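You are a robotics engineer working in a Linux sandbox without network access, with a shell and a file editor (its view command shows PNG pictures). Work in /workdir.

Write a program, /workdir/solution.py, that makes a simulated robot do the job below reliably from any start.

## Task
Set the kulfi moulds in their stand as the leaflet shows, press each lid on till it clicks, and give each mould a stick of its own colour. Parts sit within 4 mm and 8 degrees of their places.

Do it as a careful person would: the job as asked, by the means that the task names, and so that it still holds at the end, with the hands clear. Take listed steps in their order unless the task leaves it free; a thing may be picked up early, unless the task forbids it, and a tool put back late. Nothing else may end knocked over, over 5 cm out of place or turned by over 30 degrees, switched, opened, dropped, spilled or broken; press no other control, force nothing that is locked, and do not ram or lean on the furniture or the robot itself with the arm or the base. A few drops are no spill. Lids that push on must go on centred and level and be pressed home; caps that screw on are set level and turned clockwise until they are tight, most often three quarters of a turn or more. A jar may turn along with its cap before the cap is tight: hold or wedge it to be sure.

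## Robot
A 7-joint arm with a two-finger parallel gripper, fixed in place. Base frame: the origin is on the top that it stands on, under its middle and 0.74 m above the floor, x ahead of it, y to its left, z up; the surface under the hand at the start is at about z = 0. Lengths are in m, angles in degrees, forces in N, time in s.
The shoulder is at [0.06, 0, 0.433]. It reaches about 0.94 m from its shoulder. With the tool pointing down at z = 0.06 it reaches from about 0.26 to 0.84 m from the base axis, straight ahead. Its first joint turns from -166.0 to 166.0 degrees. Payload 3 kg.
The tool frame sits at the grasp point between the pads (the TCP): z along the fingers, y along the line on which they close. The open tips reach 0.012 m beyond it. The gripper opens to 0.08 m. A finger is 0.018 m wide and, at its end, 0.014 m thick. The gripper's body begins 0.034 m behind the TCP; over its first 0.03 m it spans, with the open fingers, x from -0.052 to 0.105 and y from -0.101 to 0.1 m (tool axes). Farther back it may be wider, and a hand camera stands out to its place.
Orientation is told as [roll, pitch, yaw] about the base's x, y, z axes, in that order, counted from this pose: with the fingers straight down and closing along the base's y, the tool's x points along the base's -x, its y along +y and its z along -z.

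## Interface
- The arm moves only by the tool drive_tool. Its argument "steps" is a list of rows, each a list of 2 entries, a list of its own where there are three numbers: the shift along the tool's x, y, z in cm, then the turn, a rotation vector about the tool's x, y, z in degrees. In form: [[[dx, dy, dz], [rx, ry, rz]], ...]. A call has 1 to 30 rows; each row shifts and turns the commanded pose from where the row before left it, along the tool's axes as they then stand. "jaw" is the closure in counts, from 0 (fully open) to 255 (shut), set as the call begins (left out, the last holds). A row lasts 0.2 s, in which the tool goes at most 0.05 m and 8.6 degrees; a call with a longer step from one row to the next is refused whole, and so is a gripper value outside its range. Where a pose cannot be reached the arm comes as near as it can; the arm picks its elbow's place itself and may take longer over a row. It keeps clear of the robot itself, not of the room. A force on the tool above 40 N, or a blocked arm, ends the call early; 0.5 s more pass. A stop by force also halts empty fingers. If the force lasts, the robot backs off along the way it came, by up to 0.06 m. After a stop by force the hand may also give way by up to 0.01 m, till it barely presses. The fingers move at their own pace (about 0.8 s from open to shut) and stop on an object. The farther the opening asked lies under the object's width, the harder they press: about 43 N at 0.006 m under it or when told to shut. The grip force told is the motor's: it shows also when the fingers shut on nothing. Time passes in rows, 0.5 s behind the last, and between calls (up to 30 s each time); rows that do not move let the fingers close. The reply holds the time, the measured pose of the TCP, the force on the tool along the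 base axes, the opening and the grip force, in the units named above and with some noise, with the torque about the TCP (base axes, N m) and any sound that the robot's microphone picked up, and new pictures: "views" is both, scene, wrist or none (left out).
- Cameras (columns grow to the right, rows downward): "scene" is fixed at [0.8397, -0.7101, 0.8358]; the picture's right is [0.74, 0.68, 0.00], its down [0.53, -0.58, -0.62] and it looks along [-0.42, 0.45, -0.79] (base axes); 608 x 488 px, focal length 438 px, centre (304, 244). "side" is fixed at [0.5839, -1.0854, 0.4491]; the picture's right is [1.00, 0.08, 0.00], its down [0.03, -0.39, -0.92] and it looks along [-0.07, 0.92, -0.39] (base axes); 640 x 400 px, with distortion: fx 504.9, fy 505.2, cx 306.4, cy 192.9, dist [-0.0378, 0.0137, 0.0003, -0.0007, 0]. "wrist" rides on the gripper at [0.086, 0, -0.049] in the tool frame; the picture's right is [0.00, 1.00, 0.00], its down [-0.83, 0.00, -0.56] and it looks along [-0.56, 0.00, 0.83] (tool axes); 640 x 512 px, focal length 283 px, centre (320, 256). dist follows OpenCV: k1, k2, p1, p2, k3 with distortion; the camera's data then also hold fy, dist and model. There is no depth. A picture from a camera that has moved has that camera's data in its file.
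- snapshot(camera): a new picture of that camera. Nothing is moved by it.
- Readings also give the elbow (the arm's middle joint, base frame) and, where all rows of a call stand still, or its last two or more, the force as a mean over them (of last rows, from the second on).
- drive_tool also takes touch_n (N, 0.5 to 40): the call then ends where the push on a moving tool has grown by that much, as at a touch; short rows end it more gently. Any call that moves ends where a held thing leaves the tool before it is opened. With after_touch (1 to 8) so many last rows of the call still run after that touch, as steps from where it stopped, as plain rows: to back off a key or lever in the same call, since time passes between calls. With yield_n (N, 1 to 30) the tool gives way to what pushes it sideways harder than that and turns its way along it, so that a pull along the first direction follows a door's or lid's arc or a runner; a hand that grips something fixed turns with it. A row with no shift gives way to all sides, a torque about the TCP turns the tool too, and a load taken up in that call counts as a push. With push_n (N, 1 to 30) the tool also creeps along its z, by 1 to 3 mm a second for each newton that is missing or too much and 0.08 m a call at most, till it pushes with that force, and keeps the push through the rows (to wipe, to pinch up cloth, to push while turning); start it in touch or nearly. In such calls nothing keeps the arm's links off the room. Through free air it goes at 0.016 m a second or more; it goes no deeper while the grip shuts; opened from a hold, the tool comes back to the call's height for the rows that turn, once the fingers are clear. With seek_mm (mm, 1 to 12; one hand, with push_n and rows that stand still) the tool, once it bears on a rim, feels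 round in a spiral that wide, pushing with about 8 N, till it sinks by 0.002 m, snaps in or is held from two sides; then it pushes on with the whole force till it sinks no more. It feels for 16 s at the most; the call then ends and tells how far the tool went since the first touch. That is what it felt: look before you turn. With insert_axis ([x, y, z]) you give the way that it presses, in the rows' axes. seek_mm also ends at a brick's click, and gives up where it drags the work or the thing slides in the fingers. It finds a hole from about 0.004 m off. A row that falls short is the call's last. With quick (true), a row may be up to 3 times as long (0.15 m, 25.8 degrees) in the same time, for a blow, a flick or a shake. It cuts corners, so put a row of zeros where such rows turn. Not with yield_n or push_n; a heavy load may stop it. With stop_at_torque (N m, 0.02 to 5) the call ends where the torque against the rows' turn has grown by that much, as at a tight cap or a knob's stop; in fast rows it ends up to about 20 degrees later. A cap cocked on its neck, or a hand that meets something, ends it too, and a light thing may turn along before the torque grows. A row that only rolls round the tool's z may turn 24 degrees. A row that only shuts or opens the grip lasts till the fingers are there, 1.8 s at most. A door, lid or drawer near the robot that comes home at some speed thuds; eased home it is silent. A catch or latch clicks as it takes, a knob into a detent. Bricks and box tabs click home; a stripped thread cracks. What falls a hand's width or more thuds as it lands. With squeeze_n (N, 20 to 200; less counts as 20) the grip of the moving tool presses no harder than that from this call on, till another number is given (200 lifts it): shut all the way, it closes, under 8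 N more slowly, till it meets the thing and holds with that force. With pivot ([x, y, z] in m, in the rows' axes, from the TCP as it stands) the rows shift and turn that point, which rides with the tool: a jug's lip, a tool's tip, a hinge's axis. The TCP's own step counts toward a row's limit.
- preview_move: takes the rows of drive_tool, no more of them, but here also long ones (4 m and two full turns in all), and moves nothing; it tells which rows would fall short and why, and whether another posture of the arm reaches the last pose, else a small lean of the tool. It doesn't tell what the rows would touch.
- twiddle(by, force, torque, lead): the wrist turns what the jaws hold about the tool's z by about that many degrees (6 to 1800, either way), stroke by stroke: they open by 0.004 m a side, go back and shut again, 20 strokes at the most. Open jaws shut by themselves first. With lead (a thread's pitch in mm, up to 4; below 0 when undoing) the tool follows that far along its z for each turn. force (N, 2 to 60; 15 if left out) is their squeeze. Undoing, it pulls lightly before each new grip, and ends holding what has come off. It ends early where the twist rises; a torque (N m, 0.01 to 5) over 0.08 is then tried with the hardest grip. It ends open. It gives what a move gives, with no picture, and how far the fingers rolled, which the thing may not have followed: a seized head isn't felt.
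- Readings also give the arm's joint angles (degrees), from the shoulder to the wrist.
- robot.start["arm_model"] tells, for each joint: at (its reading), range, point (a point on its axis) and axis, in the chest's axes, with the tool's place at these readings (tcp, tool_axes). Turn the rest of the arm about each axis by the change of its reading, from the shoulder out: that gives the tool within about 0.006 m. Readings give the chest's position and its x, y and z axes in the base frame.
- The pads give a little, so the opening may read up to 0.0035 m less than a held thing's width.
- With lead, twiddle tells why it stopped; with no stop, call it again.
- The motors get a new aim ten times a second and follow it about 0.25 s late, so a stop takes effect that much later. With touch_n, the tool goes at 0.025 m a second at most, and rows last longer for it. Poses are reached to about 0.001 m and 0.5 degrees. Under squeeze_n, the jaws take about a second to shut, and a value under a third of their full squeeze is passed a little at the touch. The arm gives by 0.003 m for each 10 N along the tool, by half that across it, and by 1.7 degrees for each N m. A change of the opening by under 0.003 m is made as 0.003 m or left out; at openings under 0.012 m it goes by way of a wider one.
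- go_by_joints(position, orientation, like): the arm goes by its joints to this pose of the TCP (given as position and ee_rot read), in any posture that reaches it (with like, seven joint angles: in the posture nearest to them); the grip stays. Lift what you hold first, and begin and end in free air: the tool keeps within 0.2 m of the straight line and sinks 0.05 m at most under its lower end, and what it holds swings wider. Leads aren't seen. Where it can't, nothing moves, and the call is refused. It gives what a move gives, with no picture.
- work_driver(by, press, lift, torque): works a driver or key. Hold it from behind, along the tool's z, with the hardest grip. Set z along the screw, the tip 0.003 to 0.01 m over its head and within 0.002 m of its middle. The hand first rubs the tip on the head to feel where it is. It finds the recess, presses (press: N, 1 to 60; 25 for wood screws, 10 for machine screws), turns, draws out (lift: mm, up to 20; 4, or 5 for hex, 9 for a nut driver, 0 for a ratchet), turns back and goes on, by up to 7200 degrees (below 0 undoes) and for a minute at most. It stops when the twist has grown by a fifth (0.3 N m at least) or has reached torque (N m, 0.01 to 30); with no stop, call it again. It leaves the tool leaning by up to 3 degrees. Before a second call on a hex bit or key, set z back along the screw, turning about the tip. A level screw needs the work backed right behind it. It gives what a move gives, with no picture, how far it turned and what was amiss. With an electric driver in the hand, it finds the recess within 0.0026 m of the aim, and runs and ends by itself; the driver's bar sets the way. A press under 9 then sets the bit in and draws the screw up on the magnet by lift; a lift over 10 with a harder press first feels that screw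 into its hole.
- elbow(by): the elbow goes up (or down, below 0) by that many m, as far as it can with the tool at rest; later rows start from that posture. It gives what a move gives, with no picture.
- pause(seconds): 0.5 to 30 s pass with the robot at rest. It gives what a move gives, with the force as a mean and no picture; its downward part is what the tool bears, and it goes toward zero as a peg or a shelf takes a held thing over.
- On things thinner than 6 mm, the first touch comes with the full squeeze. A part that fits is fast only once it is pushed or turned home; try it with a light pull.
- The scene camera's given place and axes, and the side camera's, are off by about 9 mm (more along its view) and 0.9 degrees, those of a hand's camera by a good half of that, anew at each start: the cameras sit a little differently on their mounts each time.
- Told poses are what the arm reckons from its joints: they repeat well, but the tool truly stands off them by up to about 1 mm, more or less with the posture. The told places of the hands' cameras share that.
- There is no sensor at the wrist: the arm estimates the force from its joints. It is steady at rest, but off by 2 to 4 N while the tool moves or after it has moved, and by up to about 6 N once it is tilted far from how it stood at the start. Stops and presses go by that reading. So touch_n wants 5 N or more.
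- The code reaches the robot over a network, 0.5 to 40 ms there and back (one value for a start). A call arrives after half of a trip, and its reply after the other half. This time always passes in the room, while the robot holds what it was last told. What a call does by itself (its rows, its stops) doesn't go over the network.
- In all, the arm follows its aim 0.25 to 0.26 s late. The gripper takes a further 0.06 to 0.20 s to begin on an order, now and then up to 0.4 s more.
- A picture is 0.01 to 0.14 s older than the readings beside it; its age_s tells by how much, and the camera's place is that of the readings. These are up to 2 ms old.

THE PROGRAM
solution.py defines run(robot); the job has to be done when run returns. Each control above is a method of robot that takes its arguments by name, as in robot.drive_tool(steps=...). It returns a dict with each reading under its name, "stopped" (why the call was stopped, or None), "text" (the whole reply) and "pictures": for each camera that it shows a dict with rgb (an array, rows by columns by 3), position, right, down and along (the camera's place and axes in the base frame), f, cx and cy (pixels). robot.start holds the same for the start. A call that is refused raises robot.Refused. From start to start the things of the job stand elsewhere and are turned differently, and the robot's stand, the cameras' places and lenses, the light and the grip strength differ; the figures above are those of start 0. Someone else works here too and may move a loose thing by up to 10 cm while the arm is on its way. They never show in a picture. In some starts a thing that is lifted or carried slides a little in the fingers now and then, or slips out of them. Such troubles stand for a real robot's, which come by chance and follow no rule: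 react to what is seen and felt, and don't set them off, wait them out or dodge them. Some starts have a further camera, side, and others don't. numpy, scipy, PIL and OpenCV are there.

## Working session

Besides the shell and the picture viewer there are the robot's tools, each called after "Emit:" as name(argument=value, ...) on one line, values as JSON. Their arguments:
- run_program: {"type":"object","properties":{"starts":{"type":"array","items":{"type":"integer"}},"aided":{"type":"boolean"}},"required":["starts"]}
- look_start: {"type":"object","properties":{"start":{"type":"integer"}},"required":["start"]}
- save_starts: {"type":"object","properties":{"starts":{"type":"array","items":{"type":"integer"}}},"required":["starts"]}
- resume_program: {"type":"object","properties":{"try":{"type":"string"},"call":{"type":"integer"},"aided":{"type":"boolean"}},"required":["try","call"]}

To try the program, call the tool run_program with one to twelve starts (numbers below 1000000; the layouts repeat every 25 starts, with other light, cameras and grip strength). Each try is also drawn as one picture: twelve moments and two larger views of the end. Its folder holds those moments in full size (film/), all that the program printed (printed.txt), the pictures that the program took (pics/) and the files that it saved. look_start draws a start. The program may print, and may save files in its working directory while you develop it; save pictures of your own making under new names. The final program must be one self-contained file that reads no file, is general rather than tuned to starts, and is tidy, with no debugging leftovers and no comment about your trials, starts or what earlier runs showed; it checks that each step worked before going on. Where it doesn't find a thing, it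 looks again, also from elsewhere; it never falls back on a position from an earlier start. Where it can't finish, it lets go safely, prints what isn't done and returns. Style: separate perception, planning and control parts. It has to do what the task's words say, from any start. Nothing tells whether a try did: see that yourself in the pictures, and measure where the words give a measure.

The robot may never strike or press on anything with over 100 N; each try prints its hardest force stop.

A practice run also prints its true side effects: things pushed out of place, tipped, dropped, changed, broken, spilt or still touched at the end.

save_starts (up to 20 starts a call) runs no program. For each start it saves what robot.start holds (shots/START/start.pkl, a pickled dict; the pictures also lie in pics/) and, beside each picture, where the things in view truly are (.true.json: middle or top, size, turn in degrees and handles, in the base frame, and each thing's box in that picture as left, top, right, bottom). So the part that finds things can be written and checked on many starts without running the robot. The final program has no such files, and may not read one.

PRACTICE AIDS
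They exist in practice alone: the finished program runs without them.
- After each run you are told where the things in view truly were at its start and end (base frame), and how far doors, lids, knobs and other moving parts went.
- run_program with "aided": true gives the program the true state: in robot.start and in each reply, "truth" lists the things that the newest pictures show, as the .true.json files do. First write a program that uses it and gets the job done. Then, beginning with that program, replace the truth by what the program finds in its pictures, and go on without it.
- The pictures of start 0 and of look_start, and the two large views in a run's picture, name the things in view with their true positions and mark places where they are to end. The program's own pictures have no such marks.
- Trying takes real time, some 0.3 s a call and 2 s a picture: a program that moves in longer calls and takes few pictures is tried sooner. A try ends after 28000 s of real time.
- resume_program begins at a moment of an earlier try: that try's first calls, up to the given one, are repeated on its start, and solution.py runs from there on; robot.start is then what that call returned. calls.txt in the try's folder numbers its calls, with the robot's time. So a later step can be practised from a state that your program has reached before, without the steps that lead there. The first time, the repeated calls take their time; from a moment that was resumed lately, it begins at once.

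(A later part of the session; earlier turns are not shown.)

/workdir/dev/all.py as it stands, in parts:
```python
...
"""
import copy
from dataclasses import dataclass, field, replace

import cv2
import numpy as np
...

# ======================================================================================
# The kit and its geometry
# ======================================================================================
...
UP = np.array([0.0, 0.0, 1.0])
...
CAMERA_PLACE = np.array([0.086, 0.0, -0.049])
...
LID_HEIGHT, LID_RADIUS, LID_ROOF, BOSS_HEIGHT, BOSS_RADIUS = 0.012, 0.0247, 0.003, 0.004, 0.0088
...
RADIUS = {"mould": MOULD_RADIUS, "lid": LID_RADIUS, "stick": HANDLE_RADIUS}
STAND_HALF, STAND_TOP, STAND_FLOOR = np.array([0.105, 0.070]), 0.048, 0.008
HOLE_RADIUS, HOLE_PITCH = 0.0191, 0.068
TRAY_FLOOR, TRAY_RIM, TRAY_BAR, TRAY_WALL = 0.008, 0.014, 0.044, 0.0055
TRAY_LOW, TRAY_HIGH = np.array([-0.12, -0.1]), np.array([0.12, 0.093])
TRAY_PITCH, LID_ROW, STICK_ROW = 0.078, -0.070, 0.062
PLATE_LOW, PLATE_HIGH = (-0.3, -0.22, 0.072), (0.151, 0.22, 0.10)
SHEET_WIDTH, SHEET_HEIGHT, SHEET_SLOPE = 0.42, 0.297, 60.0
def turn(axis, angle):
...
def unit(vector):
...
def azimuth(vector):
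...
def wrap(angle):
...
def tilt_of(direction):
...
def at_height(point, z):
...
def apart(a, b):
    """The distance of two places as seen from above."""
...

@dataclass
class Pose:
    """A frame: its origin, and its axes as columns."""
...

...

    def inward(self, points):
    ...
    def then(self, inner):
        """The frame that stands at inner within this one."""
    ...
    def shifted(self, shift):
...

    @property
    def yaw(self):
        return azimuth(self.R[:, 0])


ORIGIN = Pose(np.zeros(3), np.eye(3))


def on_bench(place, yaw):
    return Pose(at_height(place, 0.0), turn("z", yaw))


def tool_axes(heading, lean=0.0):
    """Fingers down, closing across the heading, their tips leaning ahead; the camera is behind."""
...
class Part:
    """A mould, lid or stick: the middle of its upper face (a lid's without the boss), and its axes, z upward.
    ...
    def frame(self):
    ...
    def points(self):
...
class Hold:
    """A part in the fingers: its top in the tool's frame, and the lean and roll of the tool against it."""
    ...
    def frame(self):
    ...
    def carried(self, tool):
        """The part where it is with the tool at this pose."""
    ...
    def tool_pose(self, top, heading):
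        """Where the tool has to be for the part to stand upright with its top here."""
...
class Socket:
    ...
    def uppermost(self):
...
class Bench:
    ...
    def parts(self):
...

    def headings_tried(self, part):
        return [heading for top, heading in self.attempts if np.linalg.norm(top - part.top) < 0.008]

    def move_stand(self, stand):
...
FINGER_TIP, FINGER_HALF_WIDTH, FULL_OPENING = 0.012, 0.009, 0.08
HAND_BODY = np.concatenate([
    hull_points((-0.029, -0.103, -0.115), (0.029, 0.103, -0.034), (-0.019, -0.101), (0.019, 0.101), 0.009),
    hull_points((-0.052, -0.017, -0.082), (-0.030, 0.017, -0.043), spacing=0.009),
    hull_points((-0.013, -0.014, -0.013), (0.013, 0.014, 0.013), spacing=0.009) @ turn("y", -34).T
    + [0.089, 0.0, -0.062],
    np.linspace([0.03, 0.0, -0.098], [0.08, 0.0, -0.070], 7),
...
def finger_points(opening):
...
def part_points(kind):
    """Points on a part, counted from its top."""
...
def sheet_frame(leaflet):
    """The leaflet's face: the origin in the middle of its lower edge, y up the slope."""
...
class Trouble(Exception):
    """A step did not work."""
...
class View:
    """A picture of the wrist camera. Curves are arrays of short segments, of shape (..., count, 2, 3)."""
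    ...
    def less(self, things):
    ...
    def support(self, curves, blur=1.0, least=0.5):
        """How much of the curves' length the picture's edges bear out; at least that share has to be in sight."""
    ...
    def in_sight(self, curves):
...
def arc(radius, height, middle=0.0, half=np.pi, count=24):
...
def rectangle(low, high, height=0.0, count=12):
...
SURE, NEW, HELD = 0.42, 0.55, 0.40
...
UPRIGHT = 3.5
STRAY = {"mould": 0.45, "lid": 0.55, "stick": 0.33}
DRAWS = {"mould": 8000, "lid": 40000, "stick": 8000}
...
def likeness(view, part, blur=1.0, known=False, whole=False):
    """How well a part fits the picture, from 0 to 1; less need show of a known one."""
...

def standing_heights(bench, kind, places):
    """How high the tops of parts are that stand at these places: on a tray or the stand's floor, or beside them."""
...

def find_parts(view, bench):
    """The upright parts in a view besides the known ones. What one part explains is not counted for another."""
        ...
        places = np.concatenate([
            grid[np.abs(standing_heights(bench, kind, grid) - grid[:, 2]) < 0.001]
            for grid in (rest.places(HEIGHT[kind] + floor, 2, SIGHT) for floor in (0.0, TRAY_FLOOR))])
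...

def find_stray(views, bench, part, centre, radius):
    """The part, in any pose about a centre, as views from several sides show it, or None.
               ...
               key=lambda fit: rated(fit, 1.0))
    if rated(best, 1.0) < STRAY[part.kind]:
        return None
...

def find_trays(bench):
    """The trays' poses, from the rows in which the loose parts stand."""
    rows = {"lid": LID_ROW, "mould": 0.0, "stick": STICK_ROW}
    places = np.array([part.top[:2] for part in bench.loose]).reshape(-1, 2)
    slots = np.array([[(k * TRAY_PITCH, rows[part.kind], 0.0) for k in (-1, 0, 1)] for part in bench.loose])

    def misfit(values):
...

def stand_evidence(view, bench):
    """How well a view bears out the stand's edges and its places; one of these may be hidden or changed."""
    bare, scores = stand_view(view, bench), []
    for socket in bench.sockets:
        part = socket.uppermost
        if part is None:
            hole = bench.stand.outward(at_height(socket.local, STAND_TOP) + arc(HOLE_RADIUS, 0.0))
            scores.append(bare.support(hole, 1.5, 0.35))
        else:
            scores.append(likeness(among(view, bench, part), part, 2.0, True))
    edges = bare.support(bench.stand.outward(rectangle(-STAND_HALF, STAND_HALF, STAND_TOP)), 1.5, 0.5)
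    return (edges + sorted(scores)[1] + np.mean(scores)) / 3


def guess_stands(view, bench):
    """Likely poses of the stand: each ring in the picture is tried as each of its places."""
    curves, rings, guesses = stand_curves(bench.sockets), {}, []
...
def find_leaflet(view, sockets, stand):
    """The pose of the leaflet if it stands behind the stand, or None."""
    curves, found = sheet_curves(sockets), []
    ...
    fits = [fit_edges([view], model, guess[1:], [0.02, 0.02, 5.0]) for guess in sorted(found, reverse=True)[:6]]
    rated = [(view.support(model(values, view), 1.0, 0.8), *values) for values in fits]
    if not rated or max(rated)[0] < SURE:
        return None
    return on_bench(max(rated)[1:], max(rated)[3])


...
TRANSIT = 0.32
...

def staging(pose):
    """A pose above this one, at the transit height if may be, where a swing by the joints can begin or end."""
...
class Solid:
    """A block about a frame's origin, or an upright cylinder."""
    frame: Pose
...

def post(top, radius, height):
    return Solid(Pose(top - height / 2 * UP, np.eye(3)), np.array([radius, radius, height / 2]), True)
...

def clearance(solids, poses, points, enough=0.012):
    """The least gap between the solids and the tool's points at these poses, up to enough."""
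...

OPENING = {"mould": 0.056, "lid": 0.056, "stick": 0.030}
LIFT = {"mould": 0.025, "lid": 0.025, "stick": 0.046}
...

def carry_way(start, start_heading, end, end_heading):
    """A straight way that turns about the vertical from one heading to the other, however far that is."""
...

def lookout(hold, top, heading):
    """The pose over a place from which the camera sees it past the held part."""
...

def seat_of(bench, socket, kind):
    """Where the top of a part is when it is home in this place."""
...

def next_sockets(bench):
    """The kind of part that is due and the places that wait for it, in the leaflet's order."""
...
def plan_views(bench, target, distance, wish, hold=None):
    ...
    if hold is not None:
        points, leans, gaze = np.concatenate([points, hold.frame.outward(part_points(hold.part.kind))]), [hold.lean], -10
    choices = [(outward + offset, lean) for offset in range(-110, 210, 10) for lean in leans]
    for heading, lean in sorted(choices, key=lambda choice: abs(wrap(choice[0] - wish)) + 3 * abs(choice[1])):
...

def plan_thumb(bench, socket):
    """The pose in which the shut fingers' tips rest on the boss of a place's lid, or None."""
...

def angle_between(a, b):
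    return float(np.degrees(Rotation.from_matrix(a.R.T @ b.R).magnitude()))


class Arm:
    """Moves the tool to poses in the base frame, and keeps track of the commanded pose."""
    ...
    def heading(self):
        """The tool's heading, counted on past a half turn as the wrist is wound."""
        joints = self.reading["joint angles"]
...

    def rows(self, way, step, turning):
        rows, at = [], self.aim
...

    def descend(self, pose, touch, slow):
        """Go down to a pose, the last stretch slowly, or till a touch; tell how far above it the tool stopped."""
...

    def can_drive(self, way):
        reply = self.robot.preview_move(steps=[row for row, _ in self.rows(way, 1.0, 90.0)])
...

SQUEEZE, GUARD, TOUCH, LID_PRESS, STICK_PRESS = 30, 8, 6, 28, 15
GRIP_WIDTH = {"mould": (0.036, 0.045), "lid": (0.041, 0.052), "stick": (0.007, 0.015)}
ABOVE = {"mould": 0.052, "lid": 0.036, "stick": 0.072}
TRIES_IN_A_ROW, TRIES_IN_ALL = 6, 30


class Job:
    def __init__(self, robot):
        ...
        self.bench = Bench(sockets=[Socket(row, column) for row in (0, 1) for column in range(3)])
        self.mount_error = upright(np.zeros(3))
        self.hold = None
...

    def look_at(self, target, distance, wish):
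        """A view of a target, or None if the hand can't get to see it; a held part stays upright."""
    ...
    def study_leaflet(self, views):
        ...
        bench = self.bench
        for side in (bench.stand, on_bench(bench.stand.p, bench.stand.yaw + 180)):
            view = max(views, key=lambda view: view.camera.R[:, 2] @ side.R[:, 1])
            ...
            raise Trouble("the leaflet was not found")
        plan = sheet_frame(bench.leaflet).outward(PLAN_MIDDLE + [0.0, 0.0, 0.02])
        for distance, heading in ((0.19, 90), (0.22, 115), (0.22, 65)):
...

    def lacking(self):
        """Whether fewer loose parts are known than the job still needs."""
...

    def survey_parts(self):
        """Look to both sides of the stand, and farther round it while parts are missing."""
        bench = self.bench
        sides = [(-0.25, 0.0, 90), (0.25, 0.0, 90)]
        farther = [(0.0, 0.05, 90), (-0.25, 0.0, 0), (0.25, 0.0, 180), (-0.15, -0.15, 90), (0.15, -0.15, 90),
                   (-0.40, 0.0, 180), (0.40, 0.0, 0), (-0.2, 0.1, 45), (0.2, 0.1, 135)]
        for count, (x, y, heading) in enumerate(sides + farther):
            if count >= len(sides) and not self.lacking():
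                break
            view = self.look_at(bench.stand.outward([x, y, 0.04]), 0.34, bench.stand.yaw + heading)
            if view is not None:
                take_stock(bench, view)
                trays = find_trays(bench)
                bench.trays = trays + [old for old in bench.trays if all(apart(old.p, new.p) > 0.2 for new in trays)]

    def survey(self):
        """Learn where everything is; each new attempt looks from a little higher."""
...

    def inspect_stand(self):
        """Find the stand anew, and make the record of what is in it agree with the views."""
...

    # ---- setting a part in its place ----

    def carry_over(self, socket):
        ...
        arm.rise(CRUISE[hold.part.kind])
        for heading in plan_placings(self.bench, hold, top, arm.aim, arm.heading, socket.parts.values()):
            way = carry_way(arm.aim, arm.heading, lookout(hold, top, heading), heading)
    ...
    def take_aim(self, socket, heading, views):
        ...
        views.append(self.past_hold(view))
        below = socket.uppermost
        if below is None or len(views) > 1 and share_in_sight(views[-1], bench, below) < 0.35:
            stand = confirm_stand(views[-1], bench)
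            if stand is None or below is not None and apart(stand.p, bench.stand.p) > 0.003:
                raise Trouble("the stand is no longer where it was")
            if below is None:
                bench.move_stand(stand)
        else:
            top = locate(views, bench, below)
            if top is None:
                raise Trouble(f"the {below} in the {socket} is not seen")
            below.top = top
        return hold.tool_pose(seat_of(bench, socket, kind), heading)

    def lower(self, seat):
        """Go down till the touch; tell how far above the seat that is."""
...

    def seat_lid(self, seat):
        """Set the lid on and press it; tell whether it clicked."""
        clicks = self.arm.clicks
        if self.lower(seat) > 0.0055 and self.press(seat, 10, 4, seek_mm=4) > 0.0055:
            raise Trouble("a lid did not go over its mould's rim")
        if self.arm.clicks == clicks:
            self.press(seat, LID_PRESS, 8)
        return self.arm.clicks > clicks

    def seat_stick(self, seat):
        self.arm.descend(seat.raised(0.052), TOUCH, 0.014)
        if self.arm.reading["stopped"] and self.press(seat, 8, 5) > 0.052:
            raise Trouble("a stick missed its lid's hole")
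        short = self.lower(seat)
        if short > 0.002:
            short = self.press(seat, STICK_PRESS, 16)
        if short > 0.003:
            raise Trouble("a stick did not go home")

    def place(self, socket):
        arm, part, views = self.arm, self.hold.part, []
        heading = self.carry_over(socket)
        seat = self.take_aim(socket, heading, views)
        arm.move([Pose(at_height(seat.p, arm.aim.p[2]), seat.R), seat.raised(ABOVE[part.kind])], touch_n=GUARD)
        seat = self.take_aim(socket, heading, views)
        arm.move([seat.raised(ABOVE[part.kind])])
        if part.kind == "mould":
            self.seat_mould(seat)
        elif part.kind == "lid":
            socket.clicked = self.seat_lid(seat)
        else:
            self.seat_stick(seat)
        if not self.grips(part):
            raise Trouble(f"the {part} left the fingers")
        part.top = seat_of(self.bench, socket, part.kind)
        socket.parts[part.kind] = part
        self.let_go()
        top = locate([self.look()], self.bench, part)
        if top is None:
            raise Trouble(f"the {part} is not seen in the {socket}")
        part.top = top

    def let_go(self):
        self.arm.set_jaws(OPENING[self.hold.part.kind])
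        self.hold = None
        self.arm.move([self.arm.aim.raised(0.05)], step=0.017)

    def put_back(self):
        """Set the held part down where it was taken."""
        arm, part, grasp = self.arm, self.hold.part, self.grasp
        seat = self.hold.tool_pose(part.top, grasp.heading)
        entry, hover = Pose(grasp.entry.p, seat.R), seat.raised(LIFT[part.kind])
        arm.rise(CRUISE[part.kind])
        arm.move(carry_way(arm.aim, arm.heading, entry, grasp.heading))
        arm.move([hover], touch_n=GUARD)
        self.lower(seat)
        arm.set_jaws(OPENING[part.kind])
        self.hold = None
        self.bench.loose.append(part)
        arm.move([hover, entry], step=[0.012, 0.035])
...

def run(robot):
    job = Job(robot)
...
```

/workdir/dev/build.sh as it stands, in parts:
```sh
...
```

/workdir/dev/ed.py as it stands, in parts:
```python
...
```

```bash
cd /workdir/dev
cat > e4.py <<'E'
from ed import *
# ---------------- head
sub('H','''    def headings_tried(self, part):
        return [heading for top, heading in self.attempts if np.linalg.norm(top - part.top) < 0.008]
''','''    def grips_tried(self, part):
        return [grip for top, grip in self.attempts if np.linalg.norm(top - part.top) < 0.008]

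    def lacking(self, held=None):
        """The kinds and colours of which fewer loose parts are known for sure than the places still need."""
        wanted = Counter((kind, socket.colour_of(kind)) for socket in self.sockets for kind in HEIGHT
                         if kind not in socket.parts)
        known = [part for part in self.loose if not part.doubtful] + ([held] if held else [])
        return list(wanted - Counter((part.kind, part.colour) for part in known))
''')
sub('H',"import copy\n","import copy\nfrom collections import Counter\n")
sub('H',"from dataclasses import dataclass, field, replace\n","from dataclasses import dataclass, field, replace\nfrom itertools import islice\n")
sub('H','''    @property
    def local(self):''','''    @property
    def due(self):
        return next((kind for kind in HEIGHT if kind not in self.parts), None)

    def colour_of(self, kind):
        return "white" if kind == "lid" else self.colour

    def takes(self, part):
        return part.kind == self.due and part.colour == self.colour_of(part.kind)

    @property
    def local(self):''')
sub('H','''def on_bench(place, yaw):''','''def angle_between(a, b):
    return float(np.degrees(Rotation.from_matrix(a.R.T @ b.R).magnitude()))


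def on_bench(place, yaw):''')
cut('C',"def angle_between","class Arm","")

# ---------------- perception
sub('S','STRAY = {"mould": 0.45, "lid": 0.55, "stick": 0.33}','STRAY = {"mould": 0.50, "lid": 0.66, "stick": 0.36}')
sub('S','def find_stray(views, bench, part, centre, radius):','def find_stray(views, bench, part, centre, radius, leniency=0.0):')
sub('S','if rated(best, 1.0) < STRAY[part.kind]:','if rated(best, 1.0) < STRAY[part.kind] * (1 - leniency):')
cut('S','def standing_heights','def find_parts','''def floor_heights(bench, places):
    """How high the ground is at these places: on a tray or the stand's floor, or beside them."""
    on_tray = (np.abs(bench.stand.inward(places)[:, :2]) < STAND_HALF).all(1) | (not bench.trays)
    for tray in bench.trays:
        spots = tray.inward(places)[:, :2]
        on_tray |= ((spots > TRAY_LOW) & (spots < TRAY_HIGH)).all(1)
    return TRAY_FLOOR * on_tray


''')
sub('S',"grid[np.abs(standing_heights(bench, kind, grid) - grid[:, 2]) < 0.001]","grid[np.abs(floor_heights(bench, grid) + HEIGHT[kind] - grid[:, 2]) < 0.001]")
sub('S','''def find_trays(bench):
    """The trays' poses, from the rows in which the loose parts stand."""
    rows = {"lid": LID_ROW, "mould": 0.0, "stick": STICK_ROW}
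    places = np.array([part.top[:2] for part in bench.loose]).reshape(-1, 2)
    slots = np.array([[(k * TRAY_PITCH, rows[part.kind], 0.0) for k in (-1, 0, 1)] for part in bench.loose])
''','''def tray_slots(kind):
    return [(k * TRAY_PITCH, {"lid": LID_ROW, "mould": 0.0, "stick": STICK_ROW}[kind], 0.0) for k in (-1, 0, 1)]


def astray(bench, part):
    """Whether a loose part is anywhere else than upright in its row on a tray."""
    slots = [slot for tray in bench.trays for slot in tray.outward(tray_slots(part.kind))]
    return part.tilt > UPRIGHT or all(apart(part.top, slot) > 0.012 for slot in slots)


def find_trays(bench):
    """The trays' poses, from the rows in which the loose parts stand."""
    places = np.array([part.top[:2] for part in bench.loose]).reshape(-1, 2)
    slots = np.array([tray_slots(part.kind) for part in bench.loose])
''')
cut('S','def stand_evidence','def guess_stands','''def stand_evidence(view, bench):
    """How well a view bears out the stand's edges and its places; one of these may be hidden or changed."""
    bare, scores = stand_view(view, bench), []
    for socket in bench.sockets:
        part = socket.uppermost
        hole = bench.stand.outward(at_height(socket.local, STAND_TOP) + arc(HOLE_RADIUS, 0.0))
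        if part is not None:
            scores.append(likeness(among(view, bench, part), part, 2.0, True))
        else:
            covered = view.in_sight(hole) - bare.in_sight(hole) > 0.65
            scores.append(NEW if covered else bare.support(hole, 1.5, 0.35))
    edges = bare.support(bench.stand.outward(rectangle(-STAND_HALF, STAND_HALF, STAND_TOP)), 1.5, 0.5)
    return (edges + sorted(scores)[1] + np.mean(scores)) / 3


''')
sub('S','''    """The pose of the leaflet if it stands behind the stand, or None."""''','''    """The score and the pose that fit best for a leaflet behind the stand."""''')
sub('S','''    rated = [(view.support(model(values, view), 1.0, 0.8), *values) for values in fits]
    if not rated or max(rated)[0] < SURE:
        return None
    return on_bench(max(rated)[1:], max(rated)[3])
''','''    rated = [(view.support(model(values, view), 1.0, 0.8), on_bench(values, values[2])) for values in fits]
    return max(rated, key=lambda entry: entry[0], default=(0.0, None))
''')

# ---------------- planning
sub('P','''def staging(pose):''','''def wound_heading(pose, joints):
    """The tool's heading, counted on past a half turn as the wrist is wound."""
    wound = joints[0] + joints[2] - joints[6]
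    return wound + wrap(azimuth(pose.R[:, 1]) - 90 - wound)


def staging(pose):''')
sub('P','"""A block about a frame\'s origin, or an upright cylinder."""','"""A block about a frame\'s origin, or a cylinder along its z."""')
cut('P','def post(','def clearance','''def post(frame, radius, low, high):
    return replace(block(frame, (-radius, -radius, low), (radius, radius, high)), cylinder=True)


def obstacles(bench, without=()):
    solids = [block(ORIGIN, (-2, -2, -0.1), (2, 2, 0.0)),
              block(ORIGIN, PLATE_LOW, PLATE_HIGH),
              post(on_bench(SHOULDER, 0.0), 0.075, 0.0, 0.5),
              block(bench.stand, (*-STAND_HALF, 0.0), (*STAND_HALF, STAND_TOP))]
    if bench.leaflet is not None:
        half = SHEET_WIDTH / 2 + 0.01
        solids.append(block(sheet_frame(bench.leaflet), (-half, 0, -0.03), (half, SHEET_HEIGHT + 0.01, 0.012)))
    (left, front), (right, back), wall = TRAY_LOW - TRAY_DOUBT, TRAY_HIGH + TRAY_DOUBT, TRAY_WALL + 2 * TRAY_DOUBT
    for tray in bench.trays:
        solids += [block(tray, (left, front, 0.0), (right, back, TRAY_FLOOR)),
                   block(tray, (left, front, 0.0), (right, front + wall, TRAY_RIM)),
                   block(tray, (left, back - wall, 0.0), (right, back, TRAY_RIM)),
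                   block(tray, (left, front, 0.0), (left + wall, back, TRAY_RIM)),
                   block(tray, (right - wall, front, 0.0), (right, back, TRAY_RIM)),
                   block(tray, (-0.101, STICK_ROW - 0.013, 0.0), (0.101, STICK_ROW + 0.013, TRAY_BAR))]
        solids += [post(on_bench(slot, 0.0), 0.02, 0.0, TRAY_RIM) for slot in tray.outward(tray_slots("mould"))]
    for part in bench.parts():
        if part not in without:
            solids.append(post(part.frame, RADIUS[part.kind], -HEIGHT[part.kind], 0.0))
            if part.kind == "lid":
                solids.append(post(part.frame, BOSS_RADIUS, 0.0, BOSS_HEIGHT))
    return solids


''')
sub('P','''@dataclass
class Solid:''','''TRAY_DOUBT = 0.002


@dataclass
class Solid:''')
cut('P','OPENING = {','def carry_way','''OPENING = {"mould": 0.056, "lid": 0.056, "stick": 0.024}
LIFT = {"mould": 0.025, "lid": 0.025, "stick": 0.046}
CRUISE = {"mould": 0.205, "lid": 0.160, "stick": 0.250}
MOST_SHORTFALL = {"mould": 0.004, "lid": 0.0065, "stick": 0.009}
MOST_LEAN = {"mould": 60, "lid": 44, "stick": 68}
MOST_TOOL_TILT, FINGER_GAP = 56, 0.0009


@dataclass
class Grasp:
    """A way to take a part whose top is here: down from entry by hover to grip, and back the same way.

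    Where something is under the fingers, grip falls short of the full grip.
    """
    top: np.ndarray
    lean: float
    entry: Pose
    hover: Pose
    grip: Pose
    full: Pose
    merit: float = 0.0

    @property
    def outward(self):
        return unit(self.hover.p - self.grip.p)

    def at(self, top):
        poses = (pose.shifted(top - self.top) for pose in (self.entry, self.hover, self.grip, self.full))
        return Grasp(top, self.lean, *poses)


def full_grip(kind, spin, lean):
    """The tool's pose in the frame of the part that it holds."""
    axes = tool_axes(spin, lean)
    if kind != "lid":
        return Pose(-(0.005 if kind == "mould" else 0.015) * UP - axes @ [0.0, 0.0, 0.0035], axes)
    # A lid is low: the pads' foremost corner goes across its middle, almost to its far face.
    side = np.sign(axes[2, 2])
    corner = np.array([FINGER_HALF_WIDTH * np.sign(side * axes[2, 0]), 0.0, FINGER_TIP])
    middle = corner * [0.85 * min(1.0, 3 * abs(axes[2, 0])), 0.0, 1 - axes[2, 0] ** 2 / 2]
    level = -LID_HEIGHT / 2 + side * (LID_HEIGHT / 2 - 0.0015)
    return Pose(at_height(-axes @ middle, level - (axes @ corner)[2]), axes)


def room_to_grip(part, solids, grip, hover):
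    """The least gap round the open hand; the fingers, whose places are better known, are allowed nearer."""
    tall = [solid for solid in solids if solid.summit > TRAY_RIM + 1e-4]
    return min(clearance(solids, [grip, hover], HAND_BODY),
               clearance(tall, between(hover, grip, 0.015), finger_points(OPENING[part.kind])) + 0.004)


def rate_grasp(part, solids, full, lean):
    """The best way to this grip, or None."""
    kind, fingers = part.kind, finger_points(OPENING[part.kind])
    if posture(full) is None:
        return None
    upward = unit(UP - full.R[2, 1] * full.R[:, 1])
    grips = (full.shifted(short * upward) for short in np.arange(0.0, MOST_SHORTFALL[kind], 0.0005))
    grip = next((pose for pose in grips if clearance(solids, [pose], fingers, 0.001) > FINGER_GAP), None)
    if grip is None:
        return None
    held, outward = grip.inward(part.points), part.axes[:, 2] if kind != "lid" and part.tilt < 70 else upward
    hovers = [grip.shifted((LIFT[kind] + more) * outward) for more in np.arange(0.0, 0.06, 0.01)]
    hover = next((pose for pose in hovers if clearance(solids, [pose], held) > 0.007), hovers[-1])
    gap = room_to_grip(part, solids, grip, hover)
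    if gap < 0.002 or posture(hover) is None:
        return None
    sight_line = np.linspace(CAMERA_PLACE, hover.inward(part.top), 20)
    blind = clearance([block(ORIGIN, PLATE_LOW, PLATE_HIGH)], [hover], sight_line) < 0.003
    penalty = 0.004 * blind + 0.2 * np.linalg.norm(grip.p - full.p) + 0.01 * abs(full.R[2, 1])
    everything, bearing = np.concatenate([HAND_BODY, fingers, held]), azimuth(part.top - SHOULDER)
    for out, swerve in ((0, 0), (0.04, 0), (0.08, 0), (0.08, 40), (0.08, -40), (0.13, 0), (0.13, 40), (0.13, -40),
                        (-0.04, 0)):
        entry = Pose(at_height(hover.p, CRUISE[kind]) + turn("z", bearing + swerve)[:, 0] * out, grip.R)
        way = between(hover, entry)
        if posture(entry, True) is not None and all(posture(pose) is not None for pose in way[-3::-2]):
            way_gap = clearance(solids, way, everything)
            if way_gap > min(gap, 0.007) - 0.001:
                return Grasp(part.top, lean, entry, hover, grip, full, min(gap, way_gap) - 0.01 * abs(out) - penalty)
    return None


def plan_grasps(bench, part, most_lean):
    """Grasps of a loose part, the best first: roomy, along its axis and with the wrist far from its stops.

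    Those like one that was tried again in vain are left out.
    """
    solids, tried, found = obstacles(bench, [part]), bench.grips_tried(part)[1:], []
    bearing = azimuth(part.top - SHOULDER)
    spins = np.arange(0, 360, 10) + (azimuth(part.axes[:, 2]) if part.tilt > UPRIGHT else bearing)
    for slant in range(0, most_lean + 1, 4):
        for lean, spin in ((lean, spin) for lean in {slant, -slant} for spin in spins):
            full = part.frame.then(full_grip(part.kind, spin, lean))
            if tilt_of(-full.R[:, 2]) < MOST_TOOL_TILT and all(angle_between(full, old) > 15 for old in tried):
                grasp = rate_grasp(part, solids, full, lean)
                if grasp:
                    grasp.merit -= 0.0003 * slant + 0.00001 * abs(wrap(azimuth(full.R[:, 1]) - bearing - 110))
                    found.append(grasp)
        found.sort(key=lambda grasp: grasp.merit)
        while found and (found[-1].merit > 0.009 - 0.0003 * slant or slant + 4 > most_lean):
            yield found.pop()


def plan_slide(bench, part, full):
    """The least shift of a lid along the ground that gives the fingers room for the full grip, or None."""
    solids = obstacles(bench, [part])
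    low = np.concatenate([finger_points(OPENING["lid"]), full.inward(part.points + 0.002 * UP)])
    for shift in (length * turn("z", bearing)[:, 0] for length in np.arange(0.006, 0.04, 0.003)
                  for bearing in range(0, 360, 20)):
        pose = full.shifted(shift)
        if (clearance(solids, [pose], low, 0.001) > FINGER_GAP and posture(pose) is not None
                and clearance(solids, [pose, pose.raised(LIFT["lid"])], HAND_BODY) > 0.003):
            return shift
    return None


''')
cut('P','def lookout','def seat_of','''def laden_hand(hold):
    return np.concatenate([HAND_BODY, finger_points(OPENING[hold.part.kind]), hold.carried(ORIGIN).points])


def can_carry(solids, hold, start, start_heading, end, end_heading):
    stops = [start] + carry_way(start, start_heading, end, end_heading)
    way = [pose for a, b in zip(stops, stops[1:]) for pose in between(a, b, 0.05, 20.0)]
    return all(posture(pose) is not None for pose in way[::-1]) and clearance(solids, way, laden_hand(hold)) > 0.005


def lookout(hold, top, heading):
    """The pose over a place from which the camera sees it past the held part."""
    seat = hold.tool_pose(top, heading)
    ahead = turn("z", heading)[:, 0] * 0.0015 * max(0.0, -hold.lean)
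    return Pose(at_height(seat.p + ahead, CRUISE[hold.part.kind]), seat.R)


def plan_placings(bench, hold, socket, start, start_heading):
    """Headings with which a held part can be carried from start and set in a place, the best first."""
    top, solids = seat_of(bench, socket, hold.part.kind), obstacles(bench, [hold.part, *socket.parts.values()])
    hand, rated = np.concatenate([HAND_BODY, finger_points(OPENING[hold.part.kind])]), []
    for heading in azimuth(top - SHOULDER) + np.arange(-140, 240, 10):
        seat, over = hold.tool_pose(top, heading), lookout(hold, top, heading)
        joints = posture(seat)
        if joints is not None and abs(wound_heading(seat, joints) - heading) < 90:
            gap = clearance(solids, [seat, seat.raised(0.02), over], hand)
            if gap > 0.002:
                strain = 0.00004 * abs(joints[4]) + 0.0005 * max(0.0, 10.0 - slack(joints))
                rated.append((gap - 0.00002 * abs(heading - start_heading) - strain, heading))
    for _, heading in sorted(rated, reverse=True):
        if can_carry(solids, hold, start, start_heading, lookout(hold, top, heading), heading):
            yield heading


def resting_leans(hold):
    """Leans and heights of the tool to set a part down, the best first: a stick lying, the others upright."""
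    kind, rated = hold.part.kind, []
    hand = np.concatenate([HAND_BODY, finger_points(OPENING[kind])])
    for lean in [hold.lean] + ([] if kind == "mould" else list(range(-75, 76, 5))):
        tool = Pose(np.zeros(3), tool_axes(0.0, lean))
        part = hold.carried(tool)
        touch = -part.points[:, 2].min()
        fall = max(0.0, 0.001 - touch - tool.outward(hand)[:, 2].min())
        miss = abs(part.tilt - 90 * (kind == "stick"))
        if abs(lean) <= 75 and fall < 0.03 and miss < 80:
            rated.append((miss + 1500 * fall, lean, touch + fall))
    return [entry[1:] for entry in sorted(rated)]


def plan_rests(bench, hold, start, start_heading):
    """Headings and poses with which a held part can be set down on a free spot near the stand."""
    solids, own = obstacles(bench, [hold.part]), hold.carried(ORIGIN).points
    raised = [solid for solid in solids if solid.summit > TRAY_FLOOR + 1e-4]
    spots = bench.stand.outward([(x, y, 0.0) for x in np.arange(-0.3, 0.31, 0.05) for y in (-0.05, -0.13, -0.16)])
    spots[:, 2] = floor_heights(bench, spots)
    spots = sorted((spot for spot in spots if min(solid.distance(spot + 0.01 * UP) for solid in raised) > 0.035),
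                   key=lambda spot: abs(apart(spot, SHOULDER) - 0.52) + apart(spot, bench.stand.p))
    for lean, height in resting_leans(hold):
        for spot, offset in ((spot, offset) for spot in spots[:8] for offset in range(-120, 220, 20)):
            heading = azimuth(spot - SHOULDER) + offset
            rest = Pose(spot + height * UP, tool_axes(heading, lean))
            rest = rest.shifted(at_height(-rest.R @ own.mean(0), 0.0))
            over = Pose(at_height(rest.p, CRUISE[hold.part.kind]), rest.R)
            if (posture(rest, True) is not None and clearance(raised, between(over, rest), laden_hand(hold)) > 0.006
                    and can_carry(solids, hold, start, start_heading, over, heading)):
                yield heading, over, rest


''')
cut('P','def next_sockets','# ======================================================================================\n# Planning: where to look from','''def is_home(bench, part, socket):
    return (socket.takes(part) and (part.kind != "lid" or socket.clicked) and part.tilt < 7
            and np.linalg.norm(part.top - seat_of(bench, socket, part.kind)) < 0.0035)


def next_sockets(bench):
    """The places whose turn it is, in the leaflet's order."""
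    rounds = ([socket for socket in bench.sockets if socket.row == row and socket.due == kind]
              for kind in HEIGHT for row in (0, 1))
    return next((waiting for waiting in rounds if waiting), [])


def plan_moves(bench, part, sockets):
    """Grasps of a part, each with the place that it leads to; then, with None, those that only set it down anew."""
    solids, hand = obstacles(bench), np.concatenate([HAND_BODY, finger_points(FULL_OPENING)])
    for direct in (True, False) if part.kind != "stick" else (True,):
        for grasp in islice(plan_grasps(bench, part, MOST_LEAN[part.kind] if direct else 160), 40):
            hold, high = Hold(part, grasp.grip.inward(part.top), grasp.lean), staging(grasp.entry)
            start = grasp.entry, wound_heading(grasp.entry, posture(grasp.entry))
            if clearance(solids, between(high, grasp.entry), hand) > 0.004:
                for socket in sockets if direct else [None]:
                    plans = plan_placings(bench, hold, socket, *start) if direct else plan_rests(bench, hold, *start)
                    if next(plans, None) is not None:
                        yield grasp, socket
                        break


''')
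sub('P','''        points, leans, gaze = np.concatenate([points, hold.frame.outward(part_points(hold.part.kind))]), [hold.lean], -10
''','''        points, leans, gaze = laden_hand(hold), [hold.lean], -10
''')
cut('P','def plan_thumb',None,'''def plan_sights(bench, target, distance):
    """Three poses from which the camera sees a target from different sides, with little in between."""
    solids = [solid for solid in obstacles(bench) if solid.distance(target) > 0.002]
    poses = [pose for _, pose in plan_views(bench, target, distance, azimuth(target - SHOULDER) + 40)]
    ways = np.reshape([unit(pose.outward(CAMERA_PLACE) - target) for pose in poses], (-1, 3))
    merits = np.array([clearance(solids, [ORIGIN], target + np.outer(np.linspace(0.02, distance, 30), way), 0.015)
                       + 0.03 * min(way[2], 0.9) for way in ways])
    chosen = []
    for _ in range(min(3, len(poses))):
        overlap = np.max([ways @ ways[index] for index in chosen] + [np.full(len(ways), 0.83)], 0)
        chosen.append(int(np.argmax(merits - 0.2 * overlap)))
    return [poses[index] for index in chosen]
''')

# ---------------- control
cut('C','''        """The tool's heading, counted on''','''    def rows''','''        return wound_heading(self.aim, self.reading["joint angles"])

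''')
cut('C','    def descend','    def can_drive','''    def descend(self, pose, touch, slow, outward=UP):
        """Go in to a pose, the last stretch slowly, or till a touch; tell how far short of it the tool stopped."""
        way, steps = [pose.shifted(slow * outward), pose], [0.005, 0.0015]
        first = 0 if (self.aim.p - pose.p) @ outward > slow else 1
        arrived = self.drive(way[first:], step=steps[first:], touch_n=touch)
        short = (self.pose.p - pose.p) @ outward
        if not arrived:
            self.aim = pose.shifted(short * outward)
        return short

''')

# ---------------- job
sub('J','TRIES_IN_A_ROW, TRIES_IN_ALL = 6, 30\n','''PATIENCE = 10
SURVEY_SPOTS = [(-0.25, 0.0, 90), (0.25, 0.0, 90), (0.0, 0.05, 90), (-0.25, 0.0, 0), (0.25, 0.0, 180),
                (-0.15, -0.15, 90), (0.15, -0.15, 90), (-0.40, 0.0, 180), (0.40, 0.0, 0)]
SEARCH_SPOTS = [(x, y, 0.03) for x in (-0.44, -0.22, 0.0, 0.22, 0.44) for y in (-0.27, -0.08, 0.1)]
''')
cut('J','        self.mount_error = upright','    def look_at','''        self.mount_error = ORIGIN
        self.hold = None
        self.goal = None
        self.placings = 0
        self.last_seen = None

    # ---- looking round ----

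    def look(self):
        return View(self.arm.picture(), self.mount_error)

    def past_hold(self, view):
        """The view less what the held part hides."""
        return view.less([self.hold.carried(view.tool).points])

    def look_round(self, target, distance):
        views = []
        for pose in plan_sights(self.bench, target, distance):
            self.arm.fly_to(pose)
            views.append(self.look())
        return views

''')
cut('J','''        for side in (bench.stand, on_bench''','''        plan = sheet_frame''','''        sides = [bench.stand, on_bench(bench.stand.p, bench.stand.yaw + 180)]
        found = [(*find_leaflet(max(views, key=lambda view: view.camera.R[:, 2] @ side.R[:, 1]), bench.sockets, side),
                  side) for side in sides]
        score, leaflet, bench.stand = max(found, key=lambda entry: entry[0])
        if score < SURE:
            raise Trouble("the leaflet was not found")
        bench.leaflet = leaflet
''')
cut('J','    def lacking(self)','    def survey(self)','''    def survey_parts(self):
        """Look to both sides of the stand, and farther round it while parts are missing."""
        bench = self.bench
        for count, (x, y, heading) in enumerate(SURVEY_SPOTS):
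            if count < 2 or bench.lacking():
                view = self.look_at(bench.stand.outward([x, y, 0.04]), 0.34, bench.stand.yaw + heading)
                if view is not None:
                    take_stock(bench, view)
        bench.trays = find_trays(bench)
        for part in bench.loose:
            part.doubtful = astray(bench, part)

''')
cut('J','    def inspect_stand','    # ---- setting a part in its place','''    def examine(self, part):
        """Look closely at a part that is in doubt, and record how it really lies, if it is there at all."""
        bench = self.bench
        views = self.look_round(at_height(part.middle, max(part.middle[2], 0.01)), 0.20)
        found = find_stray(views, bench, part, part.middle, 0.045) if len(views) > 1 else None
        bench.loose.remove(part)
        if found is not None:
            found.doubtful = False
            home = next((socket for socket in bench.sockets if is_home(bench, found, socket)), None)
            if home is None:
                bench.loose.append(found)
            else:
                home.parts[found.kind] = Part(found.kind, found.colour, seat_of(bench, home, found.kind))

    def clear_doubts(self):
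        for part in [part for part in self.bench.loose if part.doubtful]:
            self.examine(part)

    def search_lacking(self):
        """Search for the parts that are missing, outward from where the last one was lost."""
        bench = self.bench
        origin = at_height(bench.stand.p if self.last_seen is None else self.last_seen, 0.03)
        for spot in [origin] + sorted(bench.stand.outward(SEARCH_SPOTS), key=lambda spot: apart(spot, origin)):
            views = self.look_round(spot, 0.27) if bench.lacking() else []
            for kind, colour in bench.lacking() if len(views) > 1 else []:
                part = find_stray(views, bench, Part(kind, colour, spot, doubtful=True), spot, 0.15, 0.25)
                if part is not None:
                    bench.loose.append(part)
                    self.examine(part)

    def call_in_doubt(self, socket):
        part = socket.parts.pop(socket.uppermost.kind)
        self.bench.loose.append(replace(part, doubtful=True))

    def inspect_stand(self):
        """Find the stand anew; the parts that no view shows in their places are called in doubt."""
        bench, sightings = self.bench, 0
        unseen = [socket for socket in bench.sockets if socket.parts]
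        distance, wish = (0.25, bench.stand.yaw + 90) if self.hold is None else (0.42, self.arm.heading)
        for heading in (wish, wish + 90, wish - 90):
            view = self.look_at(at_height(bench.stand.p, 0.08), distance, heading)
            stand = view and find_stand(view, bench)
            if stand:
                bench.move_stand(stand)
                sightings += 1
                unseen = [socket for socket in unseen if locate([view], bench, socket.uppermost) is None]
                if not unseen:
                    return
        if self.hold is None and sightings:
            for socket in unseen:
                self.call_in_doubt(socket)

    # ---- taking a part ----

    def choose_move(self):
        """The next part, its place and a grasp for it; the hand is then at that grasp's entry."""
        arm, bench, waiting = self.arm, self.bench, next_sockets(self.bench)

        def hardship(part):
            return len(bench.grips_tried(part)) // 2 - astray(bench, part) + abs(apart(part.top, SHOULDER) - 0.52)

        for part in sorted((part for part in bench.loose if not part.doubtful), key=hardship):
            sockets = [socket for socket in waiting if socket.takes(part)]
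            for grasp, socket in islice(plan_moves(bench, part, sockets), 6 if sockets else 0):
                bench.attempts.append((part.top, grasp.full))
                arm.fly_to(staging(grasp.entry))
                if arm.can_drive([grasp.entry, grasp.hover, grasp.grip, grasp.hover, grasp.entry]):
                    arm.move([grasp.entry])
                    return part, socket, grasp
        raise Trouble(f"no {waiting[0].due} for the {waiting[0]} was found in reach")

    def follow(self, part, grasp, views):
        """The grasp for the part as the views now show it."""
        bench = self.bench
        take_stock(bench, views[-1])
        if part in bench.loose and share_in_sight(views[-1], bench, part) < 0.5:
            return grasp
        top = locate(views, bench, part) if part in bench.loose else None
        if top is None:
            part.doubtful = True
            raise Trouble(f"the {part} is no longer where it was")
        part.top, grasp = top, grasp.at(top)
        if room_to_grip(part, obstacles(bench, [part]), grasp.grip, grasp.hover) < -0.001:
            raise Trouble(f"the way to the {part} is no longer free")
        return grasp

    def grips(self, part):
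        low, high = GRIP_WIDTH[part.kind]
        return low < self.arm.width < high

    def close_on(self, part, grasp):
        arm = self.arm
        if arm.descend(grasp.grip, TOUCH, 0.007, grasp.outward) > 0.0055:
            raise Trouble(f"the fingers did not get down to the {part}")
        if arm.reading["stopped"]:
            arm.move([arm.aim.shifted(0.0007 * grasp.outward)])
        arm.set_jaws(0.0, squeeze_n=SQUEEZE)
        if not self.grips(part):
            arm.set_jaws(OPENING[part.kind])
            raise Trouble(f"the fingers missed the {part}")

    def deepen_grip(self, part, grasp):
        """Slide a lid that is only pinched away from what stops the fingers, and take it again in full."""
        arm = self.arm
        shift = plan_slide(self.bench, part, grasp.full)
        if shift is not None and arm.can_drive([grasp.full.shifted(shift)]):
            arm.move([grasp.grip.shifted(shift + (arm.aim.p - grasp.grip.p)[2] * UP)], step=0.006)
            part.top = part.top + shift
            arm.set_jaws(OPENING["lid"])
            self.close_on(part, replace(grasp, grip=grasp.full).at(part.top))

    def pick(self, part, grasp):
        arm, self.last_seen = self.arm, part.middle
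        arm.set_jaws(OPENING[part.kind])
        views = [self.look()]
        grasp = self.follow(part, grasp, views)
        try:
            arm.move([grasp.entry, grasp.hover], touch_n=GUARD)
            views.append(self.look())
            grasp = self.follow(part, grasp, views)
            part.doubtful = True
            arm.move([grasp.hover], touch_n=GUARD)
            self.close_on(part, grasp)
            if part.kind == "lid" and part.tilt < UPRIGHT and arm.pose.p[2] > grasp.full.p[2] + 0.0025:
                self.deepen_grip(part, grasp)
            self.bench.loose.remove(part)
            self.hold, self.placings = Hold(part, arm.pose.inward(part.top) * [1, 0, 1], grasp.lean), 0
        finally:
            depth = (grasp.hover.p - arm.aim.p) @ grasp.outward
            if depth > 0:
                arm.move([arm.aim.shifted(depth * grasp.outward)], step=0.012)
            arm.move([grasp.entry])

''')
sub('J',"for heading in plan_placings(self.bench, hold, top, arm.aim, arm.heading, socket.parts.values()):","for heading in plan_placings(self.bench, hold, socket, arm.aim, arm.heading):")
cut('J','''        below = socket.uppermost
''','''    def lower''','''        below = socket.uppermost
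        if below is not None and share_in_sight(views[-1], bench, below) > 0.35:
            top = locate(views, bench, below)
            if top is None:
                raise Trouble(f"the {below} in the {socket} is not seen")
            below.top = top
        elif stand_view(views[-1], bench).in_sight(bench.stand.outward(stand_curves([]))) > 0.12:
            stand = confirm_stand(views[-1], bench)
            if stand is None or below is not None and apart(stand.p, bench.stand.p) > 0.003:
                raise Trouble("the stand is no longer where it was")
            if below is None:
                bench.move_stand(stand)
        return hold.tool_pose(seat_of(bench, socket, kind), heading)

''')
cut('J','    def seat_lid','    def seat_stick','''    def seat_lid(self, seat):
        clicks = self.arm.clicks
        if self.lower(seat) > 0.0055 and self.press(seat, 10, 4, seek_mm=4) > 0.0055:
            raise Trouble("a lid did not go over its mould's rim")
        for force in (LID_PRESS - 2, LID_PRESS):
            if self.arm.clicks == clicks:
                self.press(seat, force, 8)
        if self.arm.clicks == clicks:
            raise Trouble("a lid did not click")

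''')
sub('J',"LID_PRESS, STICK_PRESS = 30, 8, 6, 28, 15","LID_PRESS, STICK_PRESS = 30, 8, 6, 30, 15")
sub('J','''        short = self.lower(seat)
        if short > 0.002:
            short = self.press(seat, STICK_PRESS, 16)
        if short > 0.003:
''','''        if self.lower(seat) > 0.002 and self.press(seat, STICK_PRESS, 16) > 0.008:
''')
cut('J','    def place(self','def run(robot)','''    def place(self, socket):
        arm, part, views = self.arm, self.hold.part, []
        self.placings += 1
        heading = self.carry_over(socket)
        seat = self.take_aim(socket, heading, views)
        arm.move([Pose(at_height(seat.p, arm.aim.p[2]), seat.R), seat.raised(ABOVE[part.kind])], touch_n=GUARD)
        seat = self.take_aim(socket, heading, views)
        arm.move([seat.raised(ABOVE[part.kind])])
        {"mould": self.seat_mould, "lid": self.seat_lid, "stick": self.seat_stick}[part.kind](seat)
        socket.clicked |= part.kind == "lid"
        part = socket.parts[part.kind] = Part(part.kind, part.colour, seat_of(self.bench, socket, part.kind))
        self.let_go()
        top = locate([self.look()], self.bench, part)
        if top is None or apart(top, part.top) > 0.004:
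            self.call_in_doubt(socket)
            raise Trouble(f"the {part} is not seen in the {socket}")
        part.top = top

    def let_go(self):
        self.arm.set_jaws(OPENING[self.hold.part.kind])
        self.hold, self.last_seen = None, self.arm.pose.p
        self.arm.move([self.arm.aim.raised(0.05)], step=0.017)

    def set_down(self):
        """Set the held part on a free spot, from where it can be taken better."""
        arm = self.arm
        arm.rise(CRUISE[self.hold.part.kind])
        for heading, over, rest in islice(plan_rests(self.bench, self.hold, arm.aim, arm.heading), 20):
            way = carry_way(arm.aim, arm.heading, over, heading)
            if arm.can_drive(way + [rest]):
                arm.move(way)
                arm.drive([rest.raised(0.02)], touch_n=GUARD)
                if not arm.reading["stopped"]:
                    arm.descend(rest.raised(-0.002), TOUCH, 0.012)
                self.bench.loose.append(replace(self.hold.carried(arm.pose), doubtful=True))
                return self.let_go()
        raise Trouble(f"no spot was found for the {self.hold.part}")

    # ---- the whole ----

    def undone(self):
        return [f"no {kind} in the {socket}" for kind in HEIGHT for socket in self.bench.sockets
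                if kind not in socket.parts]

    def reorient(self):
        """See anew how things stand."""
        self.arm.rise(CRUISE["stick"])
        if self.hold is not None and not self.grips(self.hold.part):
            self.hold, self.last_seen = None, self.arm.pose.p
        if self.hold is None:
            self.arm.set_jaws(FULL_OPENING)
            self.clear_doubts()
        self.inspect_stand()
        if self.hold is None:
            self.clear_doubts()
            self.search_lacking()

    def step(self):
        """Do the next thing that is due."""
        if self.hold is None:
            part, self.goal, grasp = self.choose_move()
            self.pick(part, grasp)
        if self.goal is None or self.placings >= 2 and self.hold.part.kind != "stick":
            self.set_down()
            self.clear_doubts()
        else:
            self.place(self.goal)

    def work(self):
        """Go on till all is done and seen to be, or till try after try brings nothing."""
        fewest, fruitless, unsure = len(self.undone()), 0, bool(self.bench.lacking())
        while fruitless < PATIENCE:
            try:
                if unsure or not self.undone():
                    self.reorient()
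                if not self.undone():
                    return
                self.step()
                unsure = False
            except (Trouble, self.arm.robot.Refused) as trouble:
                print(f"Looking again: {trouble}")
                unsure = True
            fruitless = 0 if len(self.undone()) < fewest else fruitless + 1
            fewest = min(fewest, len(self.undone()))

    def finish(self):
        """End with an empty hand, clear of everything."""
        if self.hold is not None and self.grips(self.hold.part):
            self.set_down()
        self.arm.rise(TRANSIT)


''')
E
cp -r ../src ../bak/src_e3 && python e4.py && cd .. && dev/build.sh && cat dev/plantest.py dev/simbench.py
```

```text
from load import *
from simbench import make_bench
for s in map(int,sys.argv[1:]):
    b=make_bench(M,s); t=time.time(); line=f'{s:2d}'
    b.leaflet=M.on_bench(b.stand.outward([0,.22,0]),b.stand.yaw)
    while True:
        kind,waiting=M.next_sockets(b)
        if not waiting: break
        parts=sorted([p for p in b.loose if p.kind==kind],key=lambda p:abs(M.apart(p.top,M.SHOULDER)-.52))
        c=next(((p,so,g) for p in parts for so in waiting if M.suits(p,so) for g in M.plan_moves(b,p,so)),None)
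        if c is None: line+=f' NONE {kind} {[np.round(p.top,3) for p in parts]}'; break
        p,so,g=c
        if g.lean or g.merit<.004: line+=f' {kind[0]}{M.apart(p.top,M.SHOULDER):.2f}:{g.heading-M.azimuth(p.top-M.SHOULDER):.0f}/{g.lean}/{(g.merit+.0003*abs(g.lean))*1000:.0f}'
        b.loose.remove(p); p.top=M.seat_of(b,so,kind); so.parts[kind]=p
    print(line,'%.0fs'%(time.time()-t),flush=True)
import sys; sys.path.insert(0,'/workdir/dev')
from truth import full
def make_bench(M,s):
    np=M.np; F=full(s); b=M.Bench()
    for k in('mould','lid','stick'):
        for c,p,y in F[k]: b.loose.append(M.Part(k,c,np.r_[p,.008+M.HEIGHT[k]]))
    b.stand=M.on_bench(*F['stand'])
    for g in (F['mould'][:3],F['mould'][3:]):
        c=np.mean([e[1] for e in g],0); d=max((a[1]-e[1] for a in g for e in g),key=lambda d:d@M.turn('z',g[0][2])[:2,0])
        b.trays.append(M.on_bench(c,M.azimuth(d)))
    pat=[['yellow','green','pink'],['pink','green','yellow']]
    b.sockets=[M.Socket(r,c,pat[r][c]) for r in(0,1) for c in range(3)]
    return b
```

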